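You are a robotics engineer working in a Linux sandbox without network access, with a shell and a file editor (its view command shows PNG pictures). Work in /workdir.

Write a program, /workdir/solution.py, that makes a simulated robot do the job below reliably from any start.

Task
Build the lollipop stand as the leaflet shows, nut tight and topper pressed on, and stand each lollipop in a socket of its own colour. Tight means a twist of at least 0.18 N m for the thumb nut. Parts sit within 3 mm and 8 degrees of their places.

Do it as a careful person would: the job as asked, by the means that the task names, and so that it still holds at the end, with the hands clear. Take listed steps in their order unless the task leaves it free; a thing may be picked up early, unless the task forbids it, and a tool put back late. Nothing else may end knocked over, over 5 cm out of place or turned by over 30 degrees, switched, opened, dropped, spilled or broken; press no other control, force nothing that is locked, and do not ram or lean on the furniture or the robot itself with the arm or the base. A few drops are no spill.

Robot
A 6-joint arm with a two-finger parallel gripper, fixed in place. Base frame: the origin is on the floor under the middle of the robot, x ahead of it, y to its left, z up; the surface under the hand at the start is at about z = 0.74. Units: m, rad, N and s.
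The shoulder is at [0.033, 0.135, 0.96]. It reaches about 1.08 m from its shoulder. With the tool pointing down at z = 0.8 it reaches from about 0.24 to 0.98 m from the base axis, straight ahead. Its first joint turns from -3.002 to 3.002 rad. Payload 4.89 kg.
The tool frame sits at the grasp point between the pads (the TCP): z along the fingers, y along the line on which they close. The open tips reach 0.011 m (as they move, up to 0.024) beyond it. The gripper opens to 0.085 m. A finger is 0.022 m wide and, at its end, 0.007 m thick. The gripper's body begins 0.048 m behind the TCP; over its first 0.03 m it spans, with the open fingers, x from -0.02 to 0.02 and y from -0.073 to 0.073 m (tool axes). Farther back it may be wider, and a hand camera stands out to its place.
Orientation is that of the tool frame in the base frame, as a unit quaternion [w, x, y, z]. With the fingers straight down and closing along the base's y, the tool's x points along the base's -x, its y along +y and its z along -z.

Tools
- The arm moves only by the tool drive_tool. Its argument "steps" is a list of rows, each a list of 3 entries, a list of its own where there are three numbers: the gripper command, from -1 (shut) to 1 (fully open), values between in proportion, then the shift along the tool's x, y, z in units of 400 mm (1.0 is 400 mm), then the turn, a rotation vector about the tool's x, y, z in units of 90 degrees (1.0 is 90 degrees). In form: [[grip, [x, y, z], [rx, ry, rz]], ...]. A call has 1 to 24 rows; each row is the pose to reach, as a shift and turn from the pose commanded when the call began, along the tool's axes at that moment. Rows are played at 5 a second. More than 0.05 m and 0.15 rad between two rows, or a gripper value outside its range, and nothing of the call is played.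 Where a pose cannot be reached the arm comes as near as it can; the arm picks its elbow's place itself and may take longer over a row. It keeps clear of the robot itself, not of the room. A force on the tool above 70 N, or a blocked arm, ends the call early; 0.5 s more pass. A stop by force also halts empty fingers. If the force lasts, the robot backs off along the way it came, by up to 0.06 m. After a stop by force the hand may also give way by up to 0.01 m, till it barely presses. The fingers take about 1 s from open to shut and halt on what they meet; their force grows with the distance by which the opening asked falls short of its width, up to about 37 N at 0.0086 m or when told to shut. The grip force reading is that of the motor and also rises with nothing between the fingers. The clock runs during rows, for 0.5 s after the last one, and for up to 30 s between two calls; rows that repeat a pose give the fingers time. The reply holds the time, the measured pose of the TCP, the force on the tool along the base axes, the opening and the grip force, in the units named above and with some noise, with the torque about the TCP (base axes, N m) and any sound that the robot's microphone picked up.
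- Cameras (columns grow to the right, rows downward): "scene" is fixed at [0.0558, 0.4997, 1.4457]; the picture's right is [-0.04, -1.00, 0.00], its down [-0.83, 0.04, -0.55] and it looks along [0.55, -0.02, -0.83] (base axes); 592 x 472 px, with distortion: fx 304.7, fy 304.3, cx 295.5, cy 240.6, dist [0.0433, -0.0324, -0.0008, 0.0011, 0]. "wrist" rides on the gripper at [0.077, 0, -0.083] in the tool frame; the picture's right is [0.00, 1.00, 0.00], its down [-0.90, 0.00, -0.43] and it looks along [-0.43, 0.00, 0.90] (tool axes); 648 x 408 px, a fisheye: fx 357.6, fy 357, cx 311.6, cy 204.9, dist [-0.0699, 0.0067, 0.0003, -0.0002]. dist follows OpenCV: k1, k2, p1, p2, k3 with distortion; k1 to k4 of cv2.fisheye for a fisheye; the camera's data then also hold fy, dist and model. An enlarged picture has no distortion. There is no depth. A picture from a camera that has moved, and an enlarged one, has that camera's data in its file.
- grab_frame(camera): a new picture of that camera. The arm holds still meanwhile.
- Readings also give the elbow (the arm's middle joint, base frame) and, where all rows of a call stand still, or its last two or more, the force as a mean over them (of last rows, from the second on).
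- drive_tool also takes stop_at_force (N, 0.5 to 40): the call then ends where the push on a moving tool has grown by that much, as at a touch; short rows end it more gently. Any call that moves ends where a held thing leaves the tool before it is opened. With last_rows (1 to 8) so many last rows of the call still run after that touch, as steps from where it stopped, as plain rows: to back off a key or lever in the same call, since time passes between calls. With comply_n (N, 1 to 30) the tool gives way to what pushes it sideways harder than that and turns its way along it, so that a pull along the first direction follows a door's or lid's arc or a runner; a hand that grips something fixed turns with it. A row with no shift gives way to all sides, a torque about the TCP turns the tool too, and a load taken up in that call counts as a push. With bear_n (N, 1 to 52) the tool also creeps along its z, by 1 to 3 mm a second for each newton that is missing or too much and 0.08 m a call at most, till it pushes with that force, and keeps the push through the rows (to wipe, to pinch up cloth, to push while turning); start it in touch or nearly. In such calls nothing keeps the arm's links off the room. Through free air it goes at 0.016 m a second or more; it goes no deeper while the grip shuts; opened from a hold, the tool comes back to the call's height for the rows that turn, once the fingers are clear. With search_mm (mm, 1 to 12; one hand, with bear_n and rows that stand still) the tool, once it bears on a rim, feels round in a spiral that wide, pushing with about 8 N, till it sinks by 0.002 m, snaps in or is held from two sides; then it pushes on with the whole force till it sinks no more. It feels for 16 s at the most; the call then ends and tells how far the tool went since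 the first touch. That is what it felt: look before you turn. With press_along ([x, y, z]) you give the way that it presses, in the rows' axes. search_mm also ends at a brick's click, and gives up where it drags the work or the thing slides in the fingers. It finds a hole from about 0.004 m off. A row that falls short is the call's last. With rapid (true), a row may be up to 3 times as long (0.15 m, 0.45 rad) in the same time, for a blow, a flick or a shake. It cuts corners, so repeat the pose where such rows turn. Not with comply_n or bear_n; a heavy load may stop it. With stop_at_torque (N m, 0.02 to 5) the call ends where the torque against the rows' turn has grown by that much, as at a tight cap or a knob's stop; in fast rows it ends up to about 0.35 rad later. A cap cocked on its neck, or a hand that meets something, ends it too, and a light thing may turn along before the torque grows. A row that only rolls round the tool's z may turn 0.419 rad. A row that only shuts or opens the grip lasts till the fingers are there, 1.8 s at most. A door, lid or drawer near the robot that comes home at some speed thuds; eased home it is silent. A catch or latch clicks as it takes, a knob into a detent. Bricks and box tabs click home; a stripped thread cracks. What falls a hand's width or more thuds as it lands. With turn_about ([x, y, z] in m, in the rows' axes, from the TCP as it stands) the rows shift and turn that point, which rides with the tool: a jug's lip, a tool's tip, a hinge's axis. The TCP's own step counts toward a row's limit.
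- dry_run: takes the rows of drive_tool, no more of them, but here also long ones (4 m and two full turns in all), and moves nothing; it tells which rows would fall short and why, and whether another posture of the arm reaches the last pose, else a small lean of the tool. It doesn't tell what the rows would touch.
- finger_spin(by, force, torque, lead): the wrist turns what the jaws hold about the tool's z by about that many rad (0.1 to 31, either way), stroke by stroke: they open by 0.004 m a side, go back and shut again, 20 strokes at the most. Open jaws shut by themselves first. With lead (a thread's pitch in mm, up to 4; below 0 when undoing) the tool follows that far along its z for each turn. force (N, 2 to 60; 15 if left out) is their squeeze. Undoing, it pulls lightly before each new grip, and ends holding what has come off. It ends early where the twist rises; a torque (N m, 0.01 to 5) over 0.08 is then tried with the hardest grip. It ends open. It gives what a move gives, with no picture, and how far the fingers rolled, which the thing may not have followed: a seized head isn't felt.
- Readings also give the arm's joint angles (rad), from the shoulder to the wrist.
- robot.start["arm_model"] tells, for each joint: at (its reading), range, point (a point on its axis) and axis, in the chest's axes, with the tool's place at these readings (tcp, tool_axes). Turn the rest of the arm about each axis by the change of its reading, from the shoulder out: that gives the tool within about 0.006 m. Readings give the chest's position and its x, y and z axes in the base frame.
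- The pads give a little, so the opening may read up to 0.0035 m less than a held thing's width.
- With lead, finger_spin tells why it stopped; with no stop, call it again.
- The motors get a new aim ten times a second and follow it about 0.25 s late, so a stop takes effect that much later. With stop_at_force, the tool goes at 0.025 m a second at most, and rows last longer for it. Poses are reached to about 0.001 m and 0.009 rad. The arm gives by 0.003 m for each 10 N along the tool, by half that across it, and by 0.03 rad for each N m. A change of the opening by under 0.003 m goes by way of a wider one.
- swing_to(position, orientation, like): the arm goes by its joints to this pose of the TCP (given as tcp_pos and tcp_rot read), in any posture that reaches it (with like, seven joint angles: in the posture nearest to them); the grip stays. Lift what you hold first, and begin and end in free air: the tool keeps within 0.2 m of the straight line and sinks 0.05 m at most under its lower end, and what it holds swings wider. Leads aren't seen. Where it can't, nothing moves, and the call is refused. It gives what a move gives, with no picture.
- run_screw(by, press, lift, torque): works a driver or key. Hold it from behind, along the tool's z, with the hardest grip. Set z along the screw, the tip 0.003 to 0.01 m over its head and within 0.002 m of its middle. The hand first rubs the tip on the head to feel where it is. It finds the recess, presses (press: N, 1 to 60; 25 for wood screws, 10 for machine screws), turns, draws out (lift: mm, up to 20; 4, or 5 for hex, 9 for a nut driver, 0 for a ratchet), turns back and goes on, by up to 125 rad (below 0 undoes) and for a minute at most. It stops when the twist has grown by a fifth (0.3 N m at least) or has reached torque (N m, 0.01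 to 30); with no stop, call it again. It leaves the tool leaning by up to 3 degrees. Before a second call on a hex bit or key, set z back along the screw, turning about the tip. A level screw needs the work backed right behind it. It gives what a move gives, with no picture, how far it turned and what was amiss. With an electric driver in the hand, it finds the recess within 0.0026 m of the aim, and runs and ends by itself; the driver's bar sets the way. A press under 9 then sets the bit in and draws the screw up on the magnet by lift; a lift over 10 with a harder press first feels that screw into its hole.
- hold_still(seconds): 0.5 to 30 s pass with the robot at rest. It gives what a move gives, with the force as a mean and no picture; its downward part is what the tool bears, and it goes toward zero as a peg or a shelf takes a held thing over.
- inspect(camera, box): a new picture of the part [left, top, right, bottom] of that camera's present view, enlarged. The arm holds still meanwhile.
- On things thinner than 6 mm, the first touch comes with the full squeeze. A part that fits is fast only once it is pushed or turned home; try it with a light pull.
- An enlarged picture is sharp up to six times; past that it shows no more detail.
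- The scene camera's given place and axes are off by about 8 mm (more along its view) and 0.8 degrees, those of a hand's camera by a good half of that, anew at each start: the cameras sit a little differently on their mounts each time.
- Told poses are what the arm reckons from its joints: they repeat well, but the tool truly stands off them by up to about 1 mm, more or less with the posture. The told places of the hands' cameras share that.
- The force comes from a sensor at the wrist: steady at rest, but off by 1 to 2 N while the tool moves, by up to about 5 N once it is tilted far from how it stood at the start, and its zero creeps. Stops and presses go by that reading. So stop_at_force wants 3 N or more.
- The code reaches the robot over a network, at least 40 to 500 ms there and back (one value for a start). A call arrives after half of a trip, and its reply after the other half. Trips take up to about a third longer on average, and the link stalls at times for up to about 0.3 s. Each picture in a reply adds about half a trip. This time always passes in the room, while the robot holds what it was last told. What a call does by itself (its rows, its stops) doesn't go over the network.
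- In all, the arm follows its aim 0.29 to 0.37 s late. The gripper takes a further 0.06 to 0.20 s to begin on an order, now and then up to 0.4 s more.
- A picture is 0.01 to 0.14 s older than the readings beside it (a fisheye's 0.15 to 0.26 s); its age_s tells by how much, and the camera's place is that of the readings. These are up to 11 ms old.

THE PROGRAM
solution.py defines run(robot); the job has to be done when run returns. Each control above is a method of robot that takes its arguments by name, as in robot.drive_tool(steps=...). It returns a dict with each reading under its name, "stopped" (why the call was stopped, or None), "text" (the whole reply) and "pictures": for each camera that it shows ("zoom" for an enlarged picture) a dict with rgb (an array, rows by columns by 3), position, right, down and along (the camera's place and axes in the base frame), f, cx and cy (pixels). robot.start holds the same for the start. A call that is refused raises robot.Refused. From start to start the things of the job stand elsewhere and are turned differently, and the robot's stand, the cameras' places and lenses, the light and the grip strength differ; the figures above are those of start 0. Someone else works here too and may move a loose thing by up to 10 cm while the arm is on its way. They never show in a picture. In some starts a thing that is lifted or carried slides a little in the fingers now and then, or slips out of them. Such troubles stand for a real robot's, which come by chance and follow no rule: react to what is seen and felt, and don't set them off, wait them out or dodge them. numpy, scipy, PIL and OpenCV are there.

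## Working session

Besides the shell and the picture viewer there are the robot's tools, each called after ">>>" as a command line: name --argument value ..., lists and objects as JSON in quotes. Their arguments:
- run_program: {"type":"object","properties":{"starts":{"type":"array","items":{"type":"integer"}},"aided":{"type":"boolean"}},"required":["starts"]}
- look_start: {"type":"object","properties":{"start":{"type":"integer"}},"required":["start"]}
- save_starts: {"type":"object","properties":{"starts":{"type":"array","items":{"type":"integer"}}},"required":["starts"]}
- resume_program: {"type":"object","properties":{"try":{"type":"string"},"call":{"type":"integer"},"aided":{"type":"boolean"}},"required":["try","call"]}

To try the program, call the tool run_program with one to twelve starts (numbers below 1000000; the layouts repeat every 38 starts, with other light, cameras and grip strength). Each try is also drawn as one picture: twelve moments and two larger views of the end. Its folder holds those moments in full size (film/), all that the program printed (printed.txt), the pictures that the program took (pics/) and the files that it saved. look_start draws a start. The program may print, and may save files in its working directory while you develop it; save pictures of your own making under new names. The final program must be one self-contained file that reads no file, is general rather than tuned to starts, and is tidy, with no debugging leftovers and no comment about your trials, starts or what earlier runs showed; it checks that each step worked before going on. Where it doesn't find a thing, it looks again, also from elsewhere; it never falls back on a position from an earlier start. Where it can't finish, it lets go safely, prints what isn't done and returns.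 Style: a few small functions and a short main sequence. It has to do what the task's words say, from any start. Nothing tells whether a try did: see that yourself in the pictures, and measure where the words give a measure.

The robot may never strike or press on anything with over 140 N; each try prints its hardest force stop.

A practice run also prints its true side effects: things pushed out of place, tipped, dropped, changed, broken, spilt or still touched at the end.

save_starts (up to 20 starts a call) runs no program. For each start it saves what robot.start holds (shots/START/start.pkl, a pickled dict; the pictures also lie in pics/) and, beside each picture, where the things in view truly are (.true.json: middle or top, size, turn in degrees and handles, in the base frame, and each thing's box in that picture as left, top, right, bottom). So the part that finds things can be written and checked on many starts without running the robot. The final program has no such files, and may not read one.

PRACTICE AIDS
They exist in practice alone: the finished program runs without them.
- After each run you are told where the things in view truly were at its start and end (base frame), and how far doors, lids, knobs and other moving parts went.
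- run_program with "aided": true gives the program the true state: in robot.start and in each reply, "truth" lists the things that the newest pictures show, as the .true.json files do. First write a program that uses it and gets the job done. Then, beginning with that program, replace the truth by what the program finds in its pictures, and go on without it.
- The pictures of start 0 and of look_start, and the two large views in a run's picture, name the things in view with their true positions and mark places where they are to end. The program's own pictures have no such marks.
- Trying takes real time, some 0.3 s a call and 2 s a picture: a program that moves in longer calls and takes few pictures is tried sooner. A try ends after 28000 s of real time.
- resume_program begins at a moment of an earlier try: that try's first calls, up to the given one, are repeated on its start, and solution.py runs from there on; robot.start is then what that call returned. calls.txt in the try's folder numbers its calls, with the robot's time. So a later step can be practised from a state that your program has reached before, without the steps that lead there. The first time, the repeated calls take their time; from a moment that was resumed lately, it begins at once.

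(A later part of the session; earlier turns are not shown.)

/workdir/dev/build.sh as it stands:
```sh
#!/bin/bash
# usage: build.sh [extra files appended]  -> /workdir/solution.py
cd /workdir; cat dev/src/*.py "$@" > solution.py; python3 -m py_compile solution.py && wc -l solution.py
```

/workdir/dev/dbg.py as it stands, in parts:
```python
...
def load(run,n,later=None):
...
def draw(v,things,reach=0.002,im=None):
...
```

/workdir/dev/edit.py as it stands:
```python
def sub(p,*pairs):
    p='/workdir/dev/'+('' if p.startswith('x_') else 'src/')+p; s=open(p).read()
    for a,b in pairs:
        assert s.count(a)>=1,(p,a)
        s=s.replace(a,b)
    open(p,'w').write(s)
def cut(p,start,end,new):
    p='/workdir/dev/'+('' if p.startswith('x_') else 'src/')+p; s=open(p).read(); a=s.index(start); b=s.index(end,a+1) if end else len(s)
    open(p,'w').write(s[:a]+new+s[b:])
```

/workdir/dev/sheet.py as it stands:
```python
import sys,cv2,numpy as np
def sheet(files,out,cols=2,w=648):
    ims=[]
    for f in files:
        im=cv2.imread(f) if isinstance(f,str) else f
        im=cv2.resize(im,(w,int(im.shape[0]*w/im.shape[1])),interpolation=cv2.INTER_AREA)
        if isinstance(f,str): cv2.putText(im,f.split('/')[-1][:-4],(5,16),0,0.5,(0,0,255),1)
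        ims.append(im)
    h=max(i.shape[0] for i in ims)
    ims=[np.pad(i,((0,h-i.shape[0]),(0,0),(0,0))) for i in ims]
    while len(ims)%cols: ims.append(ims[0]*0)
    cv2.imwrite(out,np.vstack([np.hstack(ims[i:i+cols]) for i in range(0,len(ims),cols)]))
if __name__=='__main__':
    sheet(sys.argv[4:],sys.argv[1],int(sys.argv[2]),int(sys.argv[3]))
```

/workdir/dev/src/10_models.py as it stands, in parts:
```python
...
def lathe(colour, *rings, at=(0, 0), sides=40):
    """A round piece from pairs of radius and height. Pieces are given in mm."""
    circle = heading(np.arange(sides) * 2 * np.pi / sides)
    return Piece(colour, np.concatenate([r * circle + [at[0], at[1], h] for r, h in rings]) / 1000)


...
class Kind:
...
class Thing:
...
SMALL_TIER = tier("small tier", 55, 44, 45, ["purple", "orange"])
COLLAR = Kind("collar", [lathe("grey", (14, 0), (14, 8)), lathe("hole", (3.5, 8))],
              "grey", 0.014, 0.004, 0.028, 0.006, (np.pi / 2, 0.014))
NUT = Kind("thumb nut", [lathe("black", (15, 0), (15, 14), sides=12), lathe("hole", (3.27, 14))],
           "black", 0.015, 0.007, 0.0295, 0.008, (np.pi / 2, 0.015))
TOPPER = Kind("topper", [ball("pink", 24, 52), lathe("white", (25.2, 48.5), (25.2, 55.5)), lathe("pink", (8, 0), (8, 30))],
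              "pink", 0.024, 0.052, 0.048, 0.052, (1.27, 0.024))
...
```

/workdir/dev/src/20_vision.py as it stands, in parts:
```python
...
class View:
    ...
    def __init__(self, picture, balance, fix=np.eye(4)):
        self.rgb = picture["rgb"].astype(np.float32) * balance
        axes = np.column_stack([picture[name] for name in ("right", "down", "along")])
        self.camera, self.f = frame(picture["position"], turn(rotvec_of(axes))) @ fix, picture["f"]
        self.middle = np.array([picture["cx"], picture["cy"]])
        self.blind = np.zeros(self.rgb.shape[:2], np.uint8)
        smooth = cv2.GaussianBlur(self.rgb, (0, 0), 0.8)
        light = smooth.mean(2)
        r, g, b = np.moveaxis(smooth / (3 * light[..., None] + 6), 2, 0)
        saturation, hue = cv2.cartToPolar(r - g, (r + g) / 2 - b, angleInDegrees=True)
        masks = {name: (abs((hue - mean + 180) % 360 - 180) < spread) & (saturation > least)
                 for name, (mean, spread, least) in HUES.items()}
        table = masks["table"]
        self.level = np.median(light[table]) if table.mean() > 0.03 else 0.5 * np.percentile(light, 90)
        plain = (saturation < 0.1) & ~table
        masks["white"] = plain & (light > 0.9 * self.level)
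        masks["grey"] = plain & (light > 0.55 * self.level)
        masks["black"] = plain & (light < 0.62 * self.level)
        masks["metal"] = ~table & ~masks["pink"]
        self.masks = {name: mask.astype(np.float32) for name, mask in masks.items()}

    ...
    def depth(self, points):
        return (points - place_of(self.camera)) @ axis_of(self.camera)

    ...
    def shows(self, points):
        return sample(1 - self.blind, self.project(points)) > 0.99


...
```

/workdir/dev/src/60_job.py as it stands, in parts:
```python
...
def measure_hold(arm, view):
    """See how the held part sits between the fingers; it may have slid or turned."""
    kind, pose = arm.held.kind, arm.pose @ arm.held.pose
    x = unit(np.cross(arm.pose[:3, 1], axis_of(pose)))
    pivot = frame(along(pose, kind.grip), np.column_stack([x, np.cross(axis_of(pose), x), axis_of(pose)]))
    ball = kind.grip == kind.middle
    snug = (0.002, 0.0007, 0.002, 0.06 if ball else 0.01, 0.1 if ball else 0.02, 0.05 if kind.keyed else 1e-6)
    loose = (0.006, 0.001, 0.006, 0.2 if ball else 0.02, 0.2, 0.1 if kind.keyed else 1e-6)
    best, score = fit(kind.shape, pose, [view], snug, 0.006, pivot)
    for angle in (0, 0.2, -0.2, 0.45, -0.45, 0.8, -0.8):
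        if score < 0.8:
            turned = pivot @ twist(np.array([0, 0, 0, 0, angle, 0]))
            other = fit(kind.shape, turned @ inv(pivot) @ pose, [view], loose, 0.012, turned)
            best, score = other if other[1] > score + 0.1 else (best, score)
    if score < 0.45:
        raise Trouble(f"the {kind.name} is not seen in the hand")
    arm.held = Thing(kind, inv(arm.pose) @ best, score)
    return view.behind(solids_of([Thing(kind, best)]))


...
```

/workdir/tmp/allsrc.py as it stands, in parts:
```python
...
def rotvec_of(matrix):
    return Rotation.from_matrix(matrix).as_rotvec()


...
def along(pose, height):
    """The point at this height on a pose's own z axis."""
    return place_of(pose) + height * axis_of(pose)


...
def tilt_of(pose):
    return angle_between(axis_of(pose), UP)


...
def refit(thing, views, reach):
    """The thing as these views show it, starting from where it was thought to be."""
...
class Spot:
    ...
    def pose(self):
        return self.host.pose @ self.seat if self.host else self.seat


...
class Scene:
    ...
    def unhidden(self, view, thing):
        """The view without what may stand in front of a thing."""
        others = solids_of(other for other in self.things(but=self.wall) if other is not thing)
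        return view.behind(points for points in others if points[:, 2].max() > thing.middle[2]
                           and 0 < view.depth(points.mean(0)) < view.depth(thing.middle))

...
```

```bash
cd /workdir; cat runs/013_start0/log.txt | cut -c1-220 | head -90; cat dev/devlib.py
```

```text
[  25   46.1] scene: foot [551.7 480.2 739.5] yaw 134.7 0.71 fixtures [0.82, 0.61, 0.7] loose 17 [('thumb nut', 0.66), ('collar', 0.73)] fix [1.6 0.6 1.9] [-0.1  0.1  0.3]
[  25   46.1] PICK short sleeve [547. 859. 750.] cost 4.3 gap 45 lean [40.  0.] goals 1 halts 0 0.0s
[  28   66.6]   #13 confirm short sleeve s 0.99 moved [0.5 0.7 0.8] tilt 1
[  33   75.8]   #14 hold s [0.73, 0.9] grip [ 3.  -0.1 16.2] lean [42.  -0.4] tip moved [-0.1  0.3  0.1] w 26.4
[  35   79.6]   #15 hold s [0.86] grip [ 3.2 -0.3 16. ] lean [41.9 -0.4] tip moved [ 0.2 -0.3 -0.2] w 26.4
[  35   79.6]        host foot [ 0.5 -0.1  0.4] turn [-0.  -0.1 -0.2] s [0.94, 0.95]
[  39   94.3]    lower on foot short 0.3 raised 0.0 side [-0.3 -0.3]
[  42   97.6]   #16 left short sleeve at goal s 0.79 from foot [-0.6  0.3 18. ] tilt 0.1
[  42   97.6] PICK large tier [368. 629. 745.] cost 2.9 gap 50 lean [40. -0.] goals 1 halts 0 0.1s
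[  44  102.3]   #17 confirm large tier s 0.95 moved [ 0.1  1.2 -0.1] tilt 0
[  49  111.6]   #18 hold s [0.82] grip [ 1.4  0.2 13.3] lean [39.7 -0.1] tip moved [ 0.5 -0.3  0.1] w 31.5
[  51  114.9]   #19 hold s [0.83] grip [ 1.3 -0.  13.6] lean [39.8 -0.1] tip moved [-0.1 -0.2  0.3] w 31.5
[  51  114.9]        host foot [-0.4  0.6  0.2] turn [ 0.  -0.  -0.1] s [0.82, 1.0]
[  55  129.2]    lower on foot short -0.5 raised 0.0 side [0.  0.1]
[  58  132.3]   #20 left large tier at goal s 0.93 from foot [ 0.2  0.1 39.9] tilt 0.1
[  58  132.3] PICK long sleeve [410. 458. 770.] cost 1.6 gap 45 lean [30.  0.] goals 1 halts 0 0.1s
[  60  135.9]   #21 confirm long sleeve s 0.98 moved [-0.3  0.9 -0.3] tilt 0
[  65  145.2]   #22 hold s [1.0] grip [-0.3  0.2 12.9] lean [30.2 -0.4] tip moved [ 0.1 -0.2  0.1] w 26.8
[  67  148.3]   #23 hold s [1.0] grip [-0.5 -0.2 13. ] lean [30.2 -0.4] tip moved [-0.2 -0.4  0.1] w 26.8
[  67  148.3]        host foot [ 0.1 -0.4 -0.2] turn [-0.  -0.   0.2] s [0.85, 0.6]
[  71  161.3]    lower on foot short -0.0 raised 0.0 side [-0.1  0. ]
[  74  164.5]   #24 left long sleeve at goal s 0.82 from foot [ 0.1  0.4 69.7] tilt 0.1
[  74  164.5] PICK small tier [585. 727. 745.] cost 1.7 gap 50 lean [10.  0.] goals 1 halts 0 0.1s
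[  76  169.4]   #25 confirm small tier s 0.85 moved [-0.1  0.4 -0.1] tilt 0
[  81  178.8]   #26 hold s [0.95] grip [-0.2  0.2 13.1] lean [10.   0.3] tip moved [-0.4  0.3  0.2] w 31.9
[  83  182.8]   #27 hold s [0.96] grip [-0.4 -0.1 13.3] lean [10.   0.1] tip moved [-0.2 -0.4  0.2] w 31.9
[  83  182.8]        host foot [-0.2  0.   0.1] turn [ 0.  -0.  -0.1] s [0.9, 0.0]
[  86  192.5]    lower on foot short -0.3 raised 0.0 side [0.4 0.4]
[  89  195.8]   #28 left small tier at goal s 0.88 from foot [  0.2   0.  130. ] tilt 0.2
[  89  195.8] PICK collar [242. 863. 744.] cost 1.2 gap 46 lean [10.  0.] goals 1 halts 0 0.1s
[  91  200.4]   #29 confirm collar s 0.67 moved [0.4 1.1 0. ] tilt 0
[  96  209.7]   #30 hold s [0.74, 0.74, 0.74, 0.74, 0.63, 0.73, 0.05, 0.73] grip [ 1.5 -0.  20.7] lean [ 9.9 -0.2] tip moved [ 0.1 -0.8  0.3] w 26.8
[  98  214.2]   #31 hold s [0.9] grip [ 1.6  0.  20.5] lean [ 9.9 -0.2] tip moved [ 0.1  0.1 -0.2] w 26.8
[  98  214.2]        host foot [-0.2 -0.3  0.1] turn [ 0. -0. -0.] s [0.86, 0.78]
[ 100  220.6]    lower on foot short -0.3 raised 0.2 side [0.3 0.7]
[ 103  223.8]   #32 left collar at goal s 0.55 from foot [  0.5   0.4 159.9] tilt 0.1
[ 103  223.8] PICK thumb nut [231. 528. 747.] cost 0.8 gap 48 lean [0. 0.] goals 1 halts 0 0.1s
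[ 105  227.8]   #33 confirm thumb nut s 0.71 moved [-0.7  0.2 -0.1] tilt 0
[ 110  237.2]   #34 hold s [0.61, 0.61, 0.61, 0.61, 0.61, 0.61, 0.22, 0.61] grip [-0.6 -0.3 17.2] lean [0.2 0.1] tip moved [-0.3 -0.8  0.4] w 29.3
[ 112  241.1]   #35 hold s [0.6, 0.93] grip [-5.9 -0.2 22.5] lean [-3.7  0.2] tip moved [-5.9  0.2  5.2] w 29.3
[ 112  241.1]        host foot [-0.1  0.1 -0.1] turn [ 0.  -0.   0.1] s [0.82, 0.64]
[ 114  246.0]     drive_tool STOP stopped in row 12: the force on the tool changed by as much as was asked; the commanded pose now lies on the row's line, as far along as the tool got [] F [0.2, -0.1, 1.9] z [0.5477, 0.4
[ 114  246.0]    lower on foot short 14.4 raised 0.0 side [0.4 0.8]
[ 117  248.8]   #36 hold s [0.91] grip [-5.6 -0.3 22.7] lean [-3.7  0.2] tip moved [ 0.3 -0.1  0.3] w 29.3
[ 117  248.8]        host foot [-0.3 -0.4  0.2] turn [-0. -0.  0.] s [0.81, 0.56]
[ 119  253.8]     drive_tool STOP stopped in row 12: the force on the tool changed by as much as was asked; the commanded pose now lies on the row's line, as far along as the tool got [] F [-0.1, -0.4, 2.0] z [0.5473, 0.
[ 119  253.8]    lower on foot short 13.8 raised 0.0 side [0.1 0. ]
[ 122  256.6]   #37 hold s [0.9] grip [-5.4 -0.3 23.1] lean [-3.7  0.3] tip moved [ 0.2 -0.   0.3] w 29.3
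[ 122  256.6]        host foot [-0.2  0.  -0.1] turn [-0. -0. -0.] s [0.82, 0.56]
[ 124  261.6]     drive_tool STOP stopped in row 12: the force on the tool changed by as much as was asked; the commanded pose now lies on the row's line, as far along as the tool got [] F [-0.2, -0.1, 1.8] z [0.5474, 0.
[ 124  261.6]    lower on foot short 13.9 raised 0.0 side [ 0.3 -0.1]
[ 127  264.5]   #38 hold s [0.94] grip [-5.6 -0.4 22.6] lean [-3.8  0.3] tip moved [-0.3 -0.1 -0.5] w 28.9
[ 127  264.5]        host foot [0.3 0.  0.2] turn [ 0. -0.  0.] s [0.83, 0.56]
[ 129  269.5]     drive_tool STOP stopped in row 12: the force on the tool changed by as much as was asked; the commanded pose now lies on the row's line, as far along as the tool got [] F [-0.5, -0.1, 2.0] z [0.5471, 0.
[ 129  269.5]    lower on foot short 13.9 raised 0.0 side [-0.1  0.6]
[ 132  272.3]   #39 hold s [0.94] grip [-5.4 -0.4 22.5] lean [-3.8  0.4] tip moved [ 0.2  0.  -0.1] w 28.9
[ 132  272.3]        host foot [-0.1 -0.1  0. ] turn [ 0. -0. -0.] s [0.81, 0.56]
[ 134  277.3]     drive_tool STOP stopped in row 12: the force on the tool changed by as much as was asked; the commanded pose now lies on the row's line, as far along as the tool got [] F [-0.6, 0.0, 2.1] z [0.5478, 0.4
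[ 134  277.3]    lower on foot short 14.1 raised 0.0 side [0.6 0.3]
[ 137  280.1]   #40 hold s [0.91] grip [-5.5 -0.4 22.5] lean [-3.8  0.4] tip moved [-0.1  0.   0. ] w 28.9
[ 137  280.1]        host foot [-0.2  0.   0. ] turn [-0.  0. -0.] s [0.81, 0.56]
[ 139  285.0]     drive_tool STOP stopped in row 12: the force on the tool changed by as much as was asked; the commanded pose now lies on the row's line, as far along as the tool got [] F [-0.3, 0.2, 1.8] z [0.5474, 0.4
[ 139  285.0]    lower on foot short 14.1 raised 0.0 side [0.4 0.4]
[ 142  287.9]   #41 hold s [0.91] grip [-5.5 -0.5 22.7] lean [-3.9  0.4] tip moved [ 0.  -0.1  0.2] w 28.9
[ 142  287.9]        host foot [ 0. -0.  0.] turn [ 0. -0. -0.] s [0.82, 0.64]
[ 144  292.9]     drive_tool STOP stopped in row 12: the force on the tool changed by as much as was asked; the commanded pose now lies on the row's line, as far along as the tool got [] F [-0.4, 0.0, 2.3] z [0.5472, 0.4
[ 144  292.9]    lower on foot short 14.0 raised 0.0 side [ 0.2 -0.1]
[ 147  295.7]   #42 hold s [0.91] grip [-5.7 -0.3 22.3] lean [-3.9  0.4] tip moved [-0.2  0.2 -0.4] w 28.9
[ 147  295.7]        host foot [0.1 0.1 0.1] turn [-0. -0.  0.] s [0.82, 0.6]
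[ 147  295.7] !! TROUBLE the thumb nut does not go into its place
[ 160  326.3] PICK thumb nut [325. 480. 747.] cost 0.5 gap 48 lean [0. 0.] goals 1 halts 0 0.1s
[ 162  331.3]   #46 confirm thumb nut s 0.70 moved [-3.5 -4.9 -0.5] tilt 2
[ 167  340.6]   #47 hold s [0.6, 0.6, 0.6, 0.6, 0.6, 0.59, 0.6, 0.59] grip [-0.1 -0.1 18.3] lean [-0.3 -0.2] tip moved [-0.2 -0.3  0.1] w 29.6
[ 169  344.0]   #48 hold s [0.66, 0.94] grip [-4.5 -0.3 23.2] lean [-3.6 -0.4] tip moved [-4.9 -0.1  4.9] w 29.6
[ 169  344.0]        host foot [ 0.1  1.1 -0.4] turn [-0.  -0.   0.1] s [0.81, 0.6]
[ 171  349.0]     drive_tool STOP stopped in row 12: the force on the tool changed by as much as was asked; the commanded pose now lies on the row's line, as far along as the tool got [] F [-1.2, -0.5, 2.2] z [0.5478, 0.
[ 171  349.0]    lower on foot short 14.2 raised 0.0 side [ 0. -0.]
[ 174  351.8]   #49 hold s [0.84] grip [-4.4 -0.3 23.1] lean [-3.7 -0.4] tip moved [ 0.1 -0.  -0.1] w 29.6
[ 174  351.8]        host foot [-0.1 -0.1  0.1] turn [-0.   0.   0.1] s [0.82, 0.52]
[ 176  356.7]     drive_tool STOP stopped in row 12: the force on the tool changed by as much as was asked; the commanded pose now lies on the row's line, as far along as the tool got [] F [-0.8, -0.4, 2.0] z [0.5482, 0.
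[ 176  356.7]    lower on foot short 14.4 raised 0.0 side [0.3 0.9]
[ 179  359.6]   #50 hold s [0.86] grip [-4.8 -0.5 23.2] lean [-3.7 -0.4] tip moved [-0.4 -0.3  0. ] w 29.6
[ 179  359.6]        host foot [ 0.2 -0.1 -0.1] turn [-0. -0. -0.] s [0.81, 0.52]
[ 181  364.5]     drive_tool STOP stopped in row 12: the force on the tool changed by as much as was asked; the commanded pose now lies on the row's line, as far along as the tool got [] F [0.0, 0.0, 2.3] z [0.5482, 0.48
[ 181  364.5]    lower on foot short 14.6 raised 0.0 side [ 0.5 -0.5]
[ 184  367.3]   #51 hold s [0.86] grip [-4.9 -0.4 23.4] lean [-3.8 -0.5] tip moved [-0.1  0.1  0.2] w 29.6
[ 184  367.3]        host foot [-0.  0.  0.] turn [ 0.  0. -0.] s [0.83, 0.48]
[ 186  372.3]     drive_tool STOP stopped in row 12: the force on the tool changed by as much as was asked; the commanded pose now lies on the row's line, as far along as the tool got [] F [-0.9, -0.1, 2.7] z [0.5477, 0.
[ 186  372.3]    lower on foot short 14.1 raised 0.0 side [0.  0.2]
[ 189  375.2]   #52 hold s [0.89] grip [-4.8 -0.5 23.2] lean [-3.9 -0.5] tip moved [ 0.1 -0.1 -0.2] w 29.6
import sys,pickle,glob,os
sys.path.insert(0,'/workdir/dev')
from sheet import sheet
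def load_src(upto='99'):
    src=''.join(open(f).read() for f in sorted(glob.glob('/workdir/dev/src/*.py')) if os.path.basename(f)[:2]<=upto)
    open('/workdir/tmp/allsrc.py','w').write(src); return compile(src,'/workdir/tmp/allsrc.py','exec')
def cam_of(pic):
    import numpy as np
    from scipy.spatial.transform import Rotation
    T=np.eye(4); T[:3,:3]=Rotation.from_matrix(np.column_stack([pic['right'],pic['down'],pic['along']])).as_matrix(); T[:3,3]=pic['position']; return T
def truth_of(s):
    t=s['truth']; return t['things'] if isinstance(t,dict) else t
```

```bash
cd /workdir; python3 - <<'E'
import json,glob
for s in range(38):
    fs=glob.glob(f'shots/{s}/pics/*scene*.true.json')
    if not fs: print(s,'none'); continue
    d=json.load(open(fs[0]))
    if s==20: print(json.dumps(d)[:3000])
E
```

```text
{"time_s": 0.0, "things": [{"name": "stand foot", "centre": [0.551, 0.481, 0.837], "size": [0.14, 0.14, 0.194], "yaw": -45.0, "tilt": 0, "foot_top_z": [0.74, 0.934], "box": [254, 297, 284, 345]}, {"name": "large tier", "centre": [0.329, 0.593, 0.755], "size": [0.176, 0.176, 0.03], "yaw": 145.0, "tilt": 0, "foot_top_z": [0.74, 0.77], "box": [194, 325, 234, 350]}, {"name": "small tier", "centre": [0.557, 0.721, 0.755], "size": [0.11, 0.11, 0.03], "yaw": 129.0, "tilt": 0, "foot_top_z": [0.74, 0.77], "box": [241, 308, 262, 321]}, {"name": "short sleeve", "centre": [0.115, 0.585, 0.751], "size": [0.027, 0.027, 0.022], "yaw": -128.0, "tilt": 0, "foot_top_z": [0.74, 0.762], "box": [159, 346, 167, 355]}, {"name": "long sleeve", "centre": [0.19, 0.882, 0.77], "size": [0.027, 0.027, 0.06], "yaw": -10.0, "tilt": 0, "foot_top_z": [0.74, 0.8], "box": [169, 308, 176, 321]}, {"name": "collar", "centre": [0.255, 0.92, 0.744], "size": [0.028, 0.028, 0.008], "yaw": 154.0, "tilt":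 0, "foot_top_z": [0.74, 0.748]}, {"name": "lollipop", "centre": [0.668, 0.418, 0.752], "size": [0.027, 0.027, 0.094], "yaw": -81.0, "tilt": 88, "foot_top_z": [0.734, 0.77], "box": [290, 331, 306, 340]}, {"name": "lollipop", "centre": [0.646, 0.163, 0.748], "size": [0.027, 0.027, 0.094], "yaw": 31.0, "tilt": 82, "foot_top_z": [0.726, 0.771], "box": [316, 365, 338, 373]}, {"name": "lollipop", "centre": [0.698, 0.491, 0.748], "size": [0.027, 0.027, 0.094], "yaw": -168.0, "tilt": 82, "foot_top_z": [0.726, 0.771], "box": [289, 320, 302, 332]}, {"name": "lollipop", "centre": [0.441, 0.395, 0.748], "size": [0.027, 0.027, 0.094], "yaw": -65.0, "tilt": 82, "foot_top_z": [0.726, 0.771], "box": [244, 348, 261, 358]}, {"name": "lollipop", "centre": [0.618, 0.569, 0.748], "size": [0.027, 0.027, 0.094], "yaw": -138.0, "tilt": 82, "foot_top_z": [0.726, 0.771]}, {"name": "lollipop", "centre": [0.888, 0.334, 0.748], "size": [0.027, 0.027, 0.094], "yaw": 69.0, "tilt": 82, "foot_top_z": [0.726, 0.771], "box": [337, 327, 357, 334]}, {"name": "lollipop", "centre": [0.76, 0.438, 0.752], "size": [0.027, 0.027, 0.094], "yaw": 108.0, "tilt": 88, "foot_top_z": [0.734, 0.77], "box": [306, 322, 319, 332]}, {"name": "lollipop", "centre": [0.563, 0.276, 0.748], "size": [0.027, 0.027, 0.094], "yaw": -29.0, "tilt": 82, "foot_top_z": [0.726, 0.771], "box": [290, 353, 296, 366]}, {"name": "lollipop", "centre": [0.673, 0.665, 0.748], "size": [0.027, 0.027, 0.094], "yaw": 5.0, "tilt": 82, "foot_top_z": [0.726, 0.771], "box": [272, 312, 281, 319]}, {"name": "lollipop", "centre": [0.716, 0.345, 0.756], "size": [0.027, 0.027, 0.094], "yaw": 32.0, "tilt": 82, "foot_top_z": [0.731, 0.781], "box": [306, 336, 326, 343]}]}
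```

```bash
cd /workdir/dev; python3 - <<'E'
from edit import *
cut('10_models.py','COLLAR = Kind(','TOPPER = Kind(','''COLLAR = Kind("collar", [lathe("grey", (14, 0), (14, 8)), lathe("hole", (3.5, 8))],
              "grey", 0.014, 0.004, 0.028, 0.006, (np.pi / 2, 0.014))
NUT = Kind("thumb nut", [lathe("black", (14.75, 4.5), (14.75, 14)), lathe(None, (7, 0), (7, 4.5)), lathe("hole", (3.27, 14))],
           "black", 0.015, 0.009, 0.0295, 0.009, (np.pi / 2, 0.015))
''')
E
python3 dbg.py 013_start0 29 30 31 33 34 35; cd ..; python3 - <<'E'
import json,glob
for s in range(38):
    out=[]
    for f in glob.glob(f'shots/{s}/pics/*.true.json'):
        for t in json.load(open(f))['things']:
            if t['name'] in('collar','thumb nut','short sleeve','long sleeve','topper','large tier','small tier') and (t['tilt']>1 or t['foot_top_z'][0]>0.7415): out.append((t['name'],t['tilt'],t['centre'][2],tuple(t['foot_top_z'])))
    if out: print(s,set(out))
E
```

```text
2 {('long sleeve', 90, 0.753, (0.737, 0.77))}
3 {('long sleeve', 90, 0.753, (0.734, 0.772))}
9 {('short sleeve', 22, 0.755, (0.739, 0.771))}
29 {('collar', 24, 0.749, (0.738, 0.76))}
31 {('short sleeve', 20, 0.758, (0.741, 0.775))}
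35 {('long sleeve', 90, 0.753, (0.737, 0.77)), ('short sleeve', 24, 0.755, (0.738, 0.773))}
```

View /workdir/tmp/a.png

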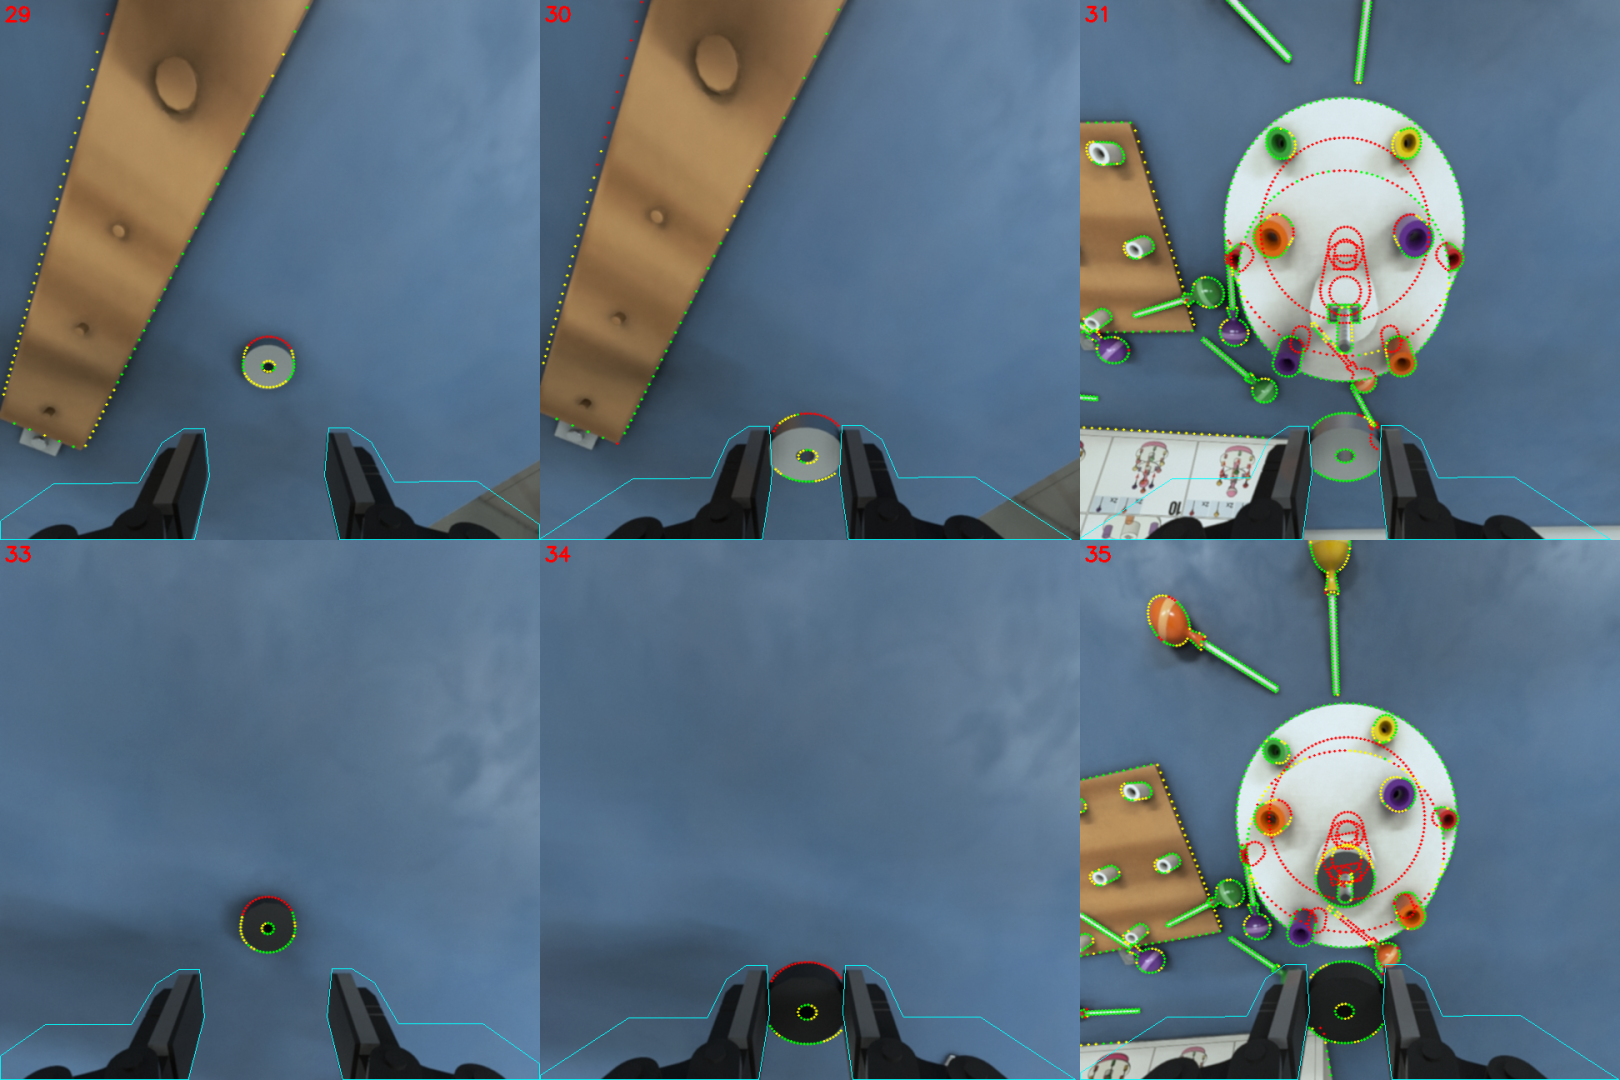

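```bash
cd /workdir/dev; python3 - <<'E'
from edit import *
cut('10_models.py','COLLAR = Kind(','TOPPER = Kind(','''COLLAR = Kind("collar", [lathe("metal", (14, 8)), lathe(None, (13, 0), (13, 6)), lathe("hole", (3.5, 8))],
              "grey", 0.014, 0.004, 0.028, 0.006, (np.pi / 2, 0.014))
NUT = Kind("thumb nut", [lathe("dark", (14.75, 4.5), (14.75, 14)), lathe(None, (7, 0), (7, 4.5)), lathe("hole", (3.27, 14))],
           "black", 0.015, 0.009, 0.0295, 0.009, (np.pi / 2, 0.015))
''')
sub('20_vision.py',('''        masks["black"] = plain & (light < 0.62 * self.level)
''','''        masks["dark"] = light < 0.62 * self.level
        masks["black"] = plain & masks["dark"]
'''))
sub('60_job.py',('''        if score < 0.8:
''','''        if score < 0.72:
'''),('other[1] > score + 0.1 else','other[1] > score + 0.15 else'))
E
cat > t_hold.py <<'E'
from dbg import *
run=sys.argv[1]; ims=[]
for n in map(int,sys.argv[2:]):
    arm,sc,v=load(run,n)
    if arm.held:
        k=arm.held.kind; b=arm.held.pose
        try: measure_hold(arm,v)
        except Trouble as t: print(t)
        h=arm.held; print(n,k.name,round(h.score,2),'moved',1000*(h.pose[:3,3]-b[:3,3]),'grip',1000*along(h.pose,k.grip),'turn',np.degrees(rotvec_of(h.pose[:3,:3]@b[:3,:3].T)))
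        th=[Thing(k,arm.pose@h.pose)]
    else:
        th=[]
        for t in sc.loose:
            if v.shows(t.middle) and v.depth(t.middle)<0.25:
                s=refit(t,[sc.unhidden(v,t)],0.008); print(n,t.kind.name,round(s.score,2),1000*(s.middle-t.middle),np.degrees(tilt_of(s.pose)).round(1)); th.append(s)
    im=draw(v,th); cv2.putText(im,str(n),(5,25),0,.8,(0,0,255),2); ims.append(im)
sheet(ims,'/workdir/tmp/a.png',3,540)
E
python3 t_hold.py 013_start0 29 30 31 33 34 35 46 47 48;  grep -n "collar" ../runs/013_start1/log.txt | head -5
```

```text
29 collar 1.0 [0.4 0.8 0.3] 0.1
30 collar 1.0 moved [ 0.2 -0.9  0.1] grip [ 1.6 -0.1 20.6] turn [ 0.  0. -0.]
31 collar 0.95 moved [ 0.   0.1 -0.1] grip [ 1.5  0.  20.7] turn [ 0.  0. -0.]
33 thumb nut 1.0 [-0.6  0.2 -0.2] 0.0
34 thumb nut 1.0 moved [ 0.2 -0.6  0. ] grip [-0.2 -0.3 15.9] turn [-0.5  0.7  0. ]
35 thumb nut 1.0 moved [-0.1  0.2 -0.2] grip [-0.7 -0.2 16. ] turn [-0.3  0.5 -0. ]
46 thumb nut 0.98 [-3.8 -5.  -0.1] 0.3
47 thumb nut 1.0 moved [ 0.1 -0.4 -0.1] grip [ 0.2 -0.1 17.1] turn [0.8 0.3 0. ]
48 thumb nut 0.96 moved [ 0.3 -0.2 -0.2] grip [ 0.2 -0.2 17.1] turn [1.  0.4 0. ]
38:[ 103  254.9] PICK collar [164. 855. 744.] cost 1.5 gap 46 lean [ 0. -0.] goals 1 halts 0 0.1s
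39:[ 105  260.7]   #33 confirm collar s 0.68 moved [ 1.2  0.2 -0.1] tilt 0
43:[ 112  276.4] !! TROUBLE there is no way to put the collar down
70:[ 182  423.4] !! TROUBLE the collar is not in its place: there is no way to put the collar down
```

```bash
cd /workdir; dev/build.sh dev/x_debug.py
```

```text
1568 solution.py
```

>>> run_program --starts '[0,1,2,5]'

```text
start 0: the program ran to its end; ended at 772 s after 302 calls; force stops 0; side effects: none; picture: runs/014_start0/film.png
truly, at the start (base frame, m): stand foot middle [0.552, 0.481, 0.837], turned -45.0 degrees; large tier middle [0.368, 0.63, 0.755], turned -41.0 degrees; small tier middle [0.584, 0.728, 0.755], turned -150.0 degrees; short sleeve middle [0.547, 0.86, 0.751], turned -29.0 degrees; long sleeve middle [0.41, 0.459, 0.77], turned -109.0 degrees; collar middle [0.242, 0.865, 0.744], turned -55.0 degrees; lollipop middle [0.788, 0.197, 0.752], turned 20.0 degrees; lollipop middle [0.67, 0.635, 0.748], turned 159.0 degrees; lollipop middle [0.72, 0.489, 0.748], turned -179.0 degrees; lollipop middle [0.895, 0.355, 0.748], turned 33.0 degrees; lollipop middle [0.436, 0.389, 0.748], turned -56.0 degrees; lollipop middle [0.696, 0.405, 0.752], turned -119.0 degrees; lollipop middle [0.658, 0.439, 0.748], turned 131.0 degrees; lollipop middle [0.633, 0.557, 0.748], turned 173.0 degrees; lollipop middle [0.78, 0.351, 0.752], turned 174.0 degrees; lollipop middle [0.502, 0.332, 0.748], turned 4.0 degrees
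truly, at the end (base frame, m): stand foot middle [0.551, 0.481, 0.837], turned -45.0 degrees; large tier middle [0.552, 0.481, 0.795], turned -46.0 degrees; small tier middle [0.552, 0.481, 0.885], turned 132.0 degrees; collar middle [0.552, 0.481, 0.903], turned -94.0 degrees; lollipop middle [0.788, 0.197, 0.752], turned 20.0 degrees; lollipop middle [0.67, 0.635, 0.748], turned 159.0 degrees; lollipop middle [0.529, 0.407, 0.832], turned 168.0 degrees; lollipop middle [0.895, 0.355, 0.748], turned 33.0 degrees; lollipop middle [0.436, 0.389, 0.748], turned -56.0 degrees; lollipop middle [0.497, 0.714, 0.749], turned 4.0 degrees; lollipop middle [0.543, 0.192, 0.748], turned 113.0 degrees; lollipop middle [0.633, 0.557, 0.748], turned 173.0 degrees; lollipop middle [0.78, 0.351, 0.752], turned 174.0 degrees; lollipop middle [0.502, 0.332, 0.748], turned 4.0 degrees; thumb nut middle [0.551, 0.481, 0.914], turned -46.0 degrees; ball topper middle [0.551, 0.481, 0.963], turned 3.0 degrees
Not done: the green lollipop is not in its place: the green lollipop did not stay where it was put

start 1: the program ran to its end; ended at 715 s after 231 calls; force stops 0; side effects: none; picture: runs/014_start1/film.png
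truly, at the start (base frame, m): stand foot middle [0.453, 0.401, 0.837], turned 125.0 degrees; large tier middle [0.301, 0.565, 0.755], turned 17.0 degrees; small tier middle [0.618, 0.821, 0.755], turned 8.0 degrees; short sleeve middle [0.137, 0.658, 0.751], turned 99.0 degrees; long sleeve middle [0.227, 0.875, 0.77], turned 177.0 degrees; collar middle [0.166, 0.856, 0.744], turned 34.0 degrees; lollipop middle [0.806, 0.402, 0.748], turned -123.0 degrees; lollipop middle [0.495, 0.625, 0.748], turned 100.0 degrees; lollipop middle [0.728, 0.378, 0.756], turned -174.0 degrees; lollipop middle [0.752, 0.509, 0.748], turned 11.0 degrees; lollipop middle [0.863, 0.372, 0.748], turned -166.0 degrees; lollipop middle [0.609, 0.23, 0.748], turned 2.0 degrees; lollipop middle [0.536, 0.292, 0.748], turned -94.0 degrees; lollipop middle [0.59, 0.543, 0.748], turned 134.0 degrees; lollipop middle [0.612, 0.467, 0.748], turned -10.0 degrees; lollipop middle [0.737, 0.213, 0.754], turned 124.0 degrees
truly, at the end (base frame, m): large tier middle [0.453, 0.4, 0.795], turned -53.0 degrees; small tier middle [0.453, 0.401, 0.885], turned -55.0 degrees; lollipop middle [0.806, 0.402, 0.748], turned -123.0 degrees; lollipop middle [0.495, 0.625, 0.748], turned 100.0 degrees; lollipop middle [0.728, 0.378, 0.756], turned -174.0 degrees; lollipop middle [0.603, 0.109, 0.748], turned 11.0 degrees; lollipop middle [0.863, 0.372, 0.748], turned -166.0 degrees; lollipop middle [0.609, 0.23, 0.748], turned 2.0 degrees; lollipop middle [0.532, 0.2, 0.748], turned -161.0 degrees; lollipop middle [0.595, 0.715, 0.749], turned 118.0 degrees; lollipop middle [0.612, 0.467, 0.748], turned -10.0 degrees; lollipop middle [0.737, 0.213, 0.754], turned 124.0 degrees; thumb nut middle [0.453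, 0.401, 0.914], turned 161.0 degrees; ball topper middle [0.708, 0.582, 0.772], turned 74.0 degrees
Not done: the topper is not in its place: the topper did not stay where it was put

start 2: the program ran to its end; ended at 309 s after 151 calls; force stops 0; side effects: none; picture: runs/014_start2/film.png
truly, at the start (base frame, m): stand foot middle [0.449, 0.306, 0.837], turned 63.0 degrees; large tier middle [0.249, 0.492, 0.755], turned -72.0 degrees; small tier middle [0.431, 0.654, 0.755], turned 158.0 degrees; short sleeve middle [0.078, 0.553, 0.751], turned 127.0 degrees; long sleeve middle [0.175, 0.756, 0.753], turned 45.0 degrees; collar middle [0.507, 0.574, 0.744], turned 155.0 degrees; lollipop middle [0.633, 0.078, 0.748], turned -72.0 degrees; lollipop middle [0.638, 0.341, 0.752], turned 121.0 degrees; lollipop middle [0.475, 0.146, 0.748], turned -34.0 degrees; lollipop middle [0.595, 0.237, 0.756], turned -56.0 degrees; lollipop middle [0.603, 0.626, 0.748], turned 12.0 degrees; lollipop middle [0.723, 0.203, 0.756], turned -51.0 degrees; lollipop middle [0.739, 0.287, 0.752], turned 134.0 degrees; lollipop middle [0.571, 0.416, 0.748], turned 40.0 degrees; lollipop middle [0.514, 0.488, 0.748], turned 167.0 degrees; lollipop middle [0.823, 0.124, 0.748], turned -162.0 degrees
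truly, at the end (base frame, m): stand foot middle [0.449, 0.306, 0.837], turned 63.0 degrees; large tier middle [0.449, 0.306, 0.795], turned -121.0 degrees; small tier middle [0.431, 0.654, 0.755], turned 158.0 degrees; long sleeve middle [-0.026, 0.558, 0.753], turned 93.0 degrees; collar middle [0.507, 0.574, 0.744], turned 155.0 degrees; lollipop middle [0.633, 0.078, 0.748], turned -72.0 degrees; lollipop middle [0.638, 0.341, 0.752], turned 121.0 degrees; lollipop middle [0.475, 0.146, 0.748], turned -34.0 degrees; lollipop middle [0.595, 0.237, 0.756], turned -56.0 degrees; lollipop middle [0.603, 0.626, 0.748], turned 12.0 degrees; lollipop middle [0.723, 0.203, 0.756], turned -51.0 degrees; lollipop middle [0.739, 0.287, 0.752], turned 134.0 degrees; lollipop middle [0.571, 0.416, 0.748], turned 40.0 degrees; lollipop middle [0.514, 0.488, 0.748], turned 167.0 degrees; lollipop middle [0.823, 0.124, 0.748], turned -162.0 degrees; thumb nut middle [0.376, 0.752, 0.747], turned 147.0 degrees
Not done: the long sleeve is not in its place: there is no way to put the long sleeve down

start 5: the program ran to its end; ended at 975 s after 376 calls; force stops 0; side effects: none; picture: runs/014_start5/film.png
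truly, at the start (base frame, m): stand foot middle [0.573, 0.377, 0.837], turned 50.0 degrees; large tier middle [0.336, 0.527, 0.755], turned -45.0 degrees; small tier middle [0.26, 0.884, 0.755], turned -102.0 degrees; short sleeve middle [0.172, 0.797, 0.751], turned -48.0 degrees; long sleeve middle [0.432, 0.607, 0.77], turned 28.0 degrees; collar middle [0.286, 0.402, 0.744], turned -63.0 degrees; lollipop middle [0.76, 0.235, 0.752], turned 89.0 degrees; lollipop middle [0.657, 0.119, 0.752], turned -57.0 degrees; lollipop middle [0.408, 0.171, 0.748], turned 124.0 degrees; lollipop middle [0.86, 0.21, 0.748], turned 138.0 degrees; lollipop middle [0.728, 0.064, 0.752], turned -35.0 degrees; lollipop middle [0.693, 0.298, 0.753], turned -19.0 degrees; lollipop middle [0.512, 0.524, 0.748], turned 56.0 degrees; lollipop middle [0.343, 0.322, 0.748], turned 94.0 degrees; lollipop middle [0.921, 0.134, 0.748], turned 111.0 degrees; lollipop middle [0.837, 0.285, 0.748], turned 62.0 degrees
truly, at the end (base frame, m): stand foot middle [0.573, 0.377, 0.837], turned 50.0 degrees; large tier middle [0.573, 0.378, 0.795], turned 47.0 degrees; small tier middle [0.573, 0.377, 0.884], turned -135.0 degrees; long sleeve middle [0.573, 0.377, 0.84], turned -79.0 degrees; collar middle [0.573, 0.378, 0.903], turned -91.0 degrees; lollipop middle [0.76, 0.235, 0.752], turned 89.0 degrees; lollipop middle [0.596, 0.308, 0.832], turned 112.0 degrees; lollipop middle [0.496, 0.395, 0.831], turned 73.0 degrees; lollipop middle [0.521, 0.322, 0.832], turned 172.0 degrees; lollipop middle [0.551, 0.452, 0.832], turned 11.0 degrees; lollipop middle [0.648, 0.362, 0.832], turned -109.0 degrees; lollipop middle [0.512, 0.524, 0.748], turned 56.0 degrees; lollipop middle [0.343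, 0.322, 0.748], turned 94.0 degrees; lollipop middle [0.921, 0.134, 0.748], turned 111.0 degrees; lollipop middle [0.519, 0.126, 0.748], turned -14.0 degrees; thumb nut middle [0.573, 0.377, 0.914], turned -8.0 degrees
Not done: the red lollipop is not in its place: there is no way to grip the red lollipop
```

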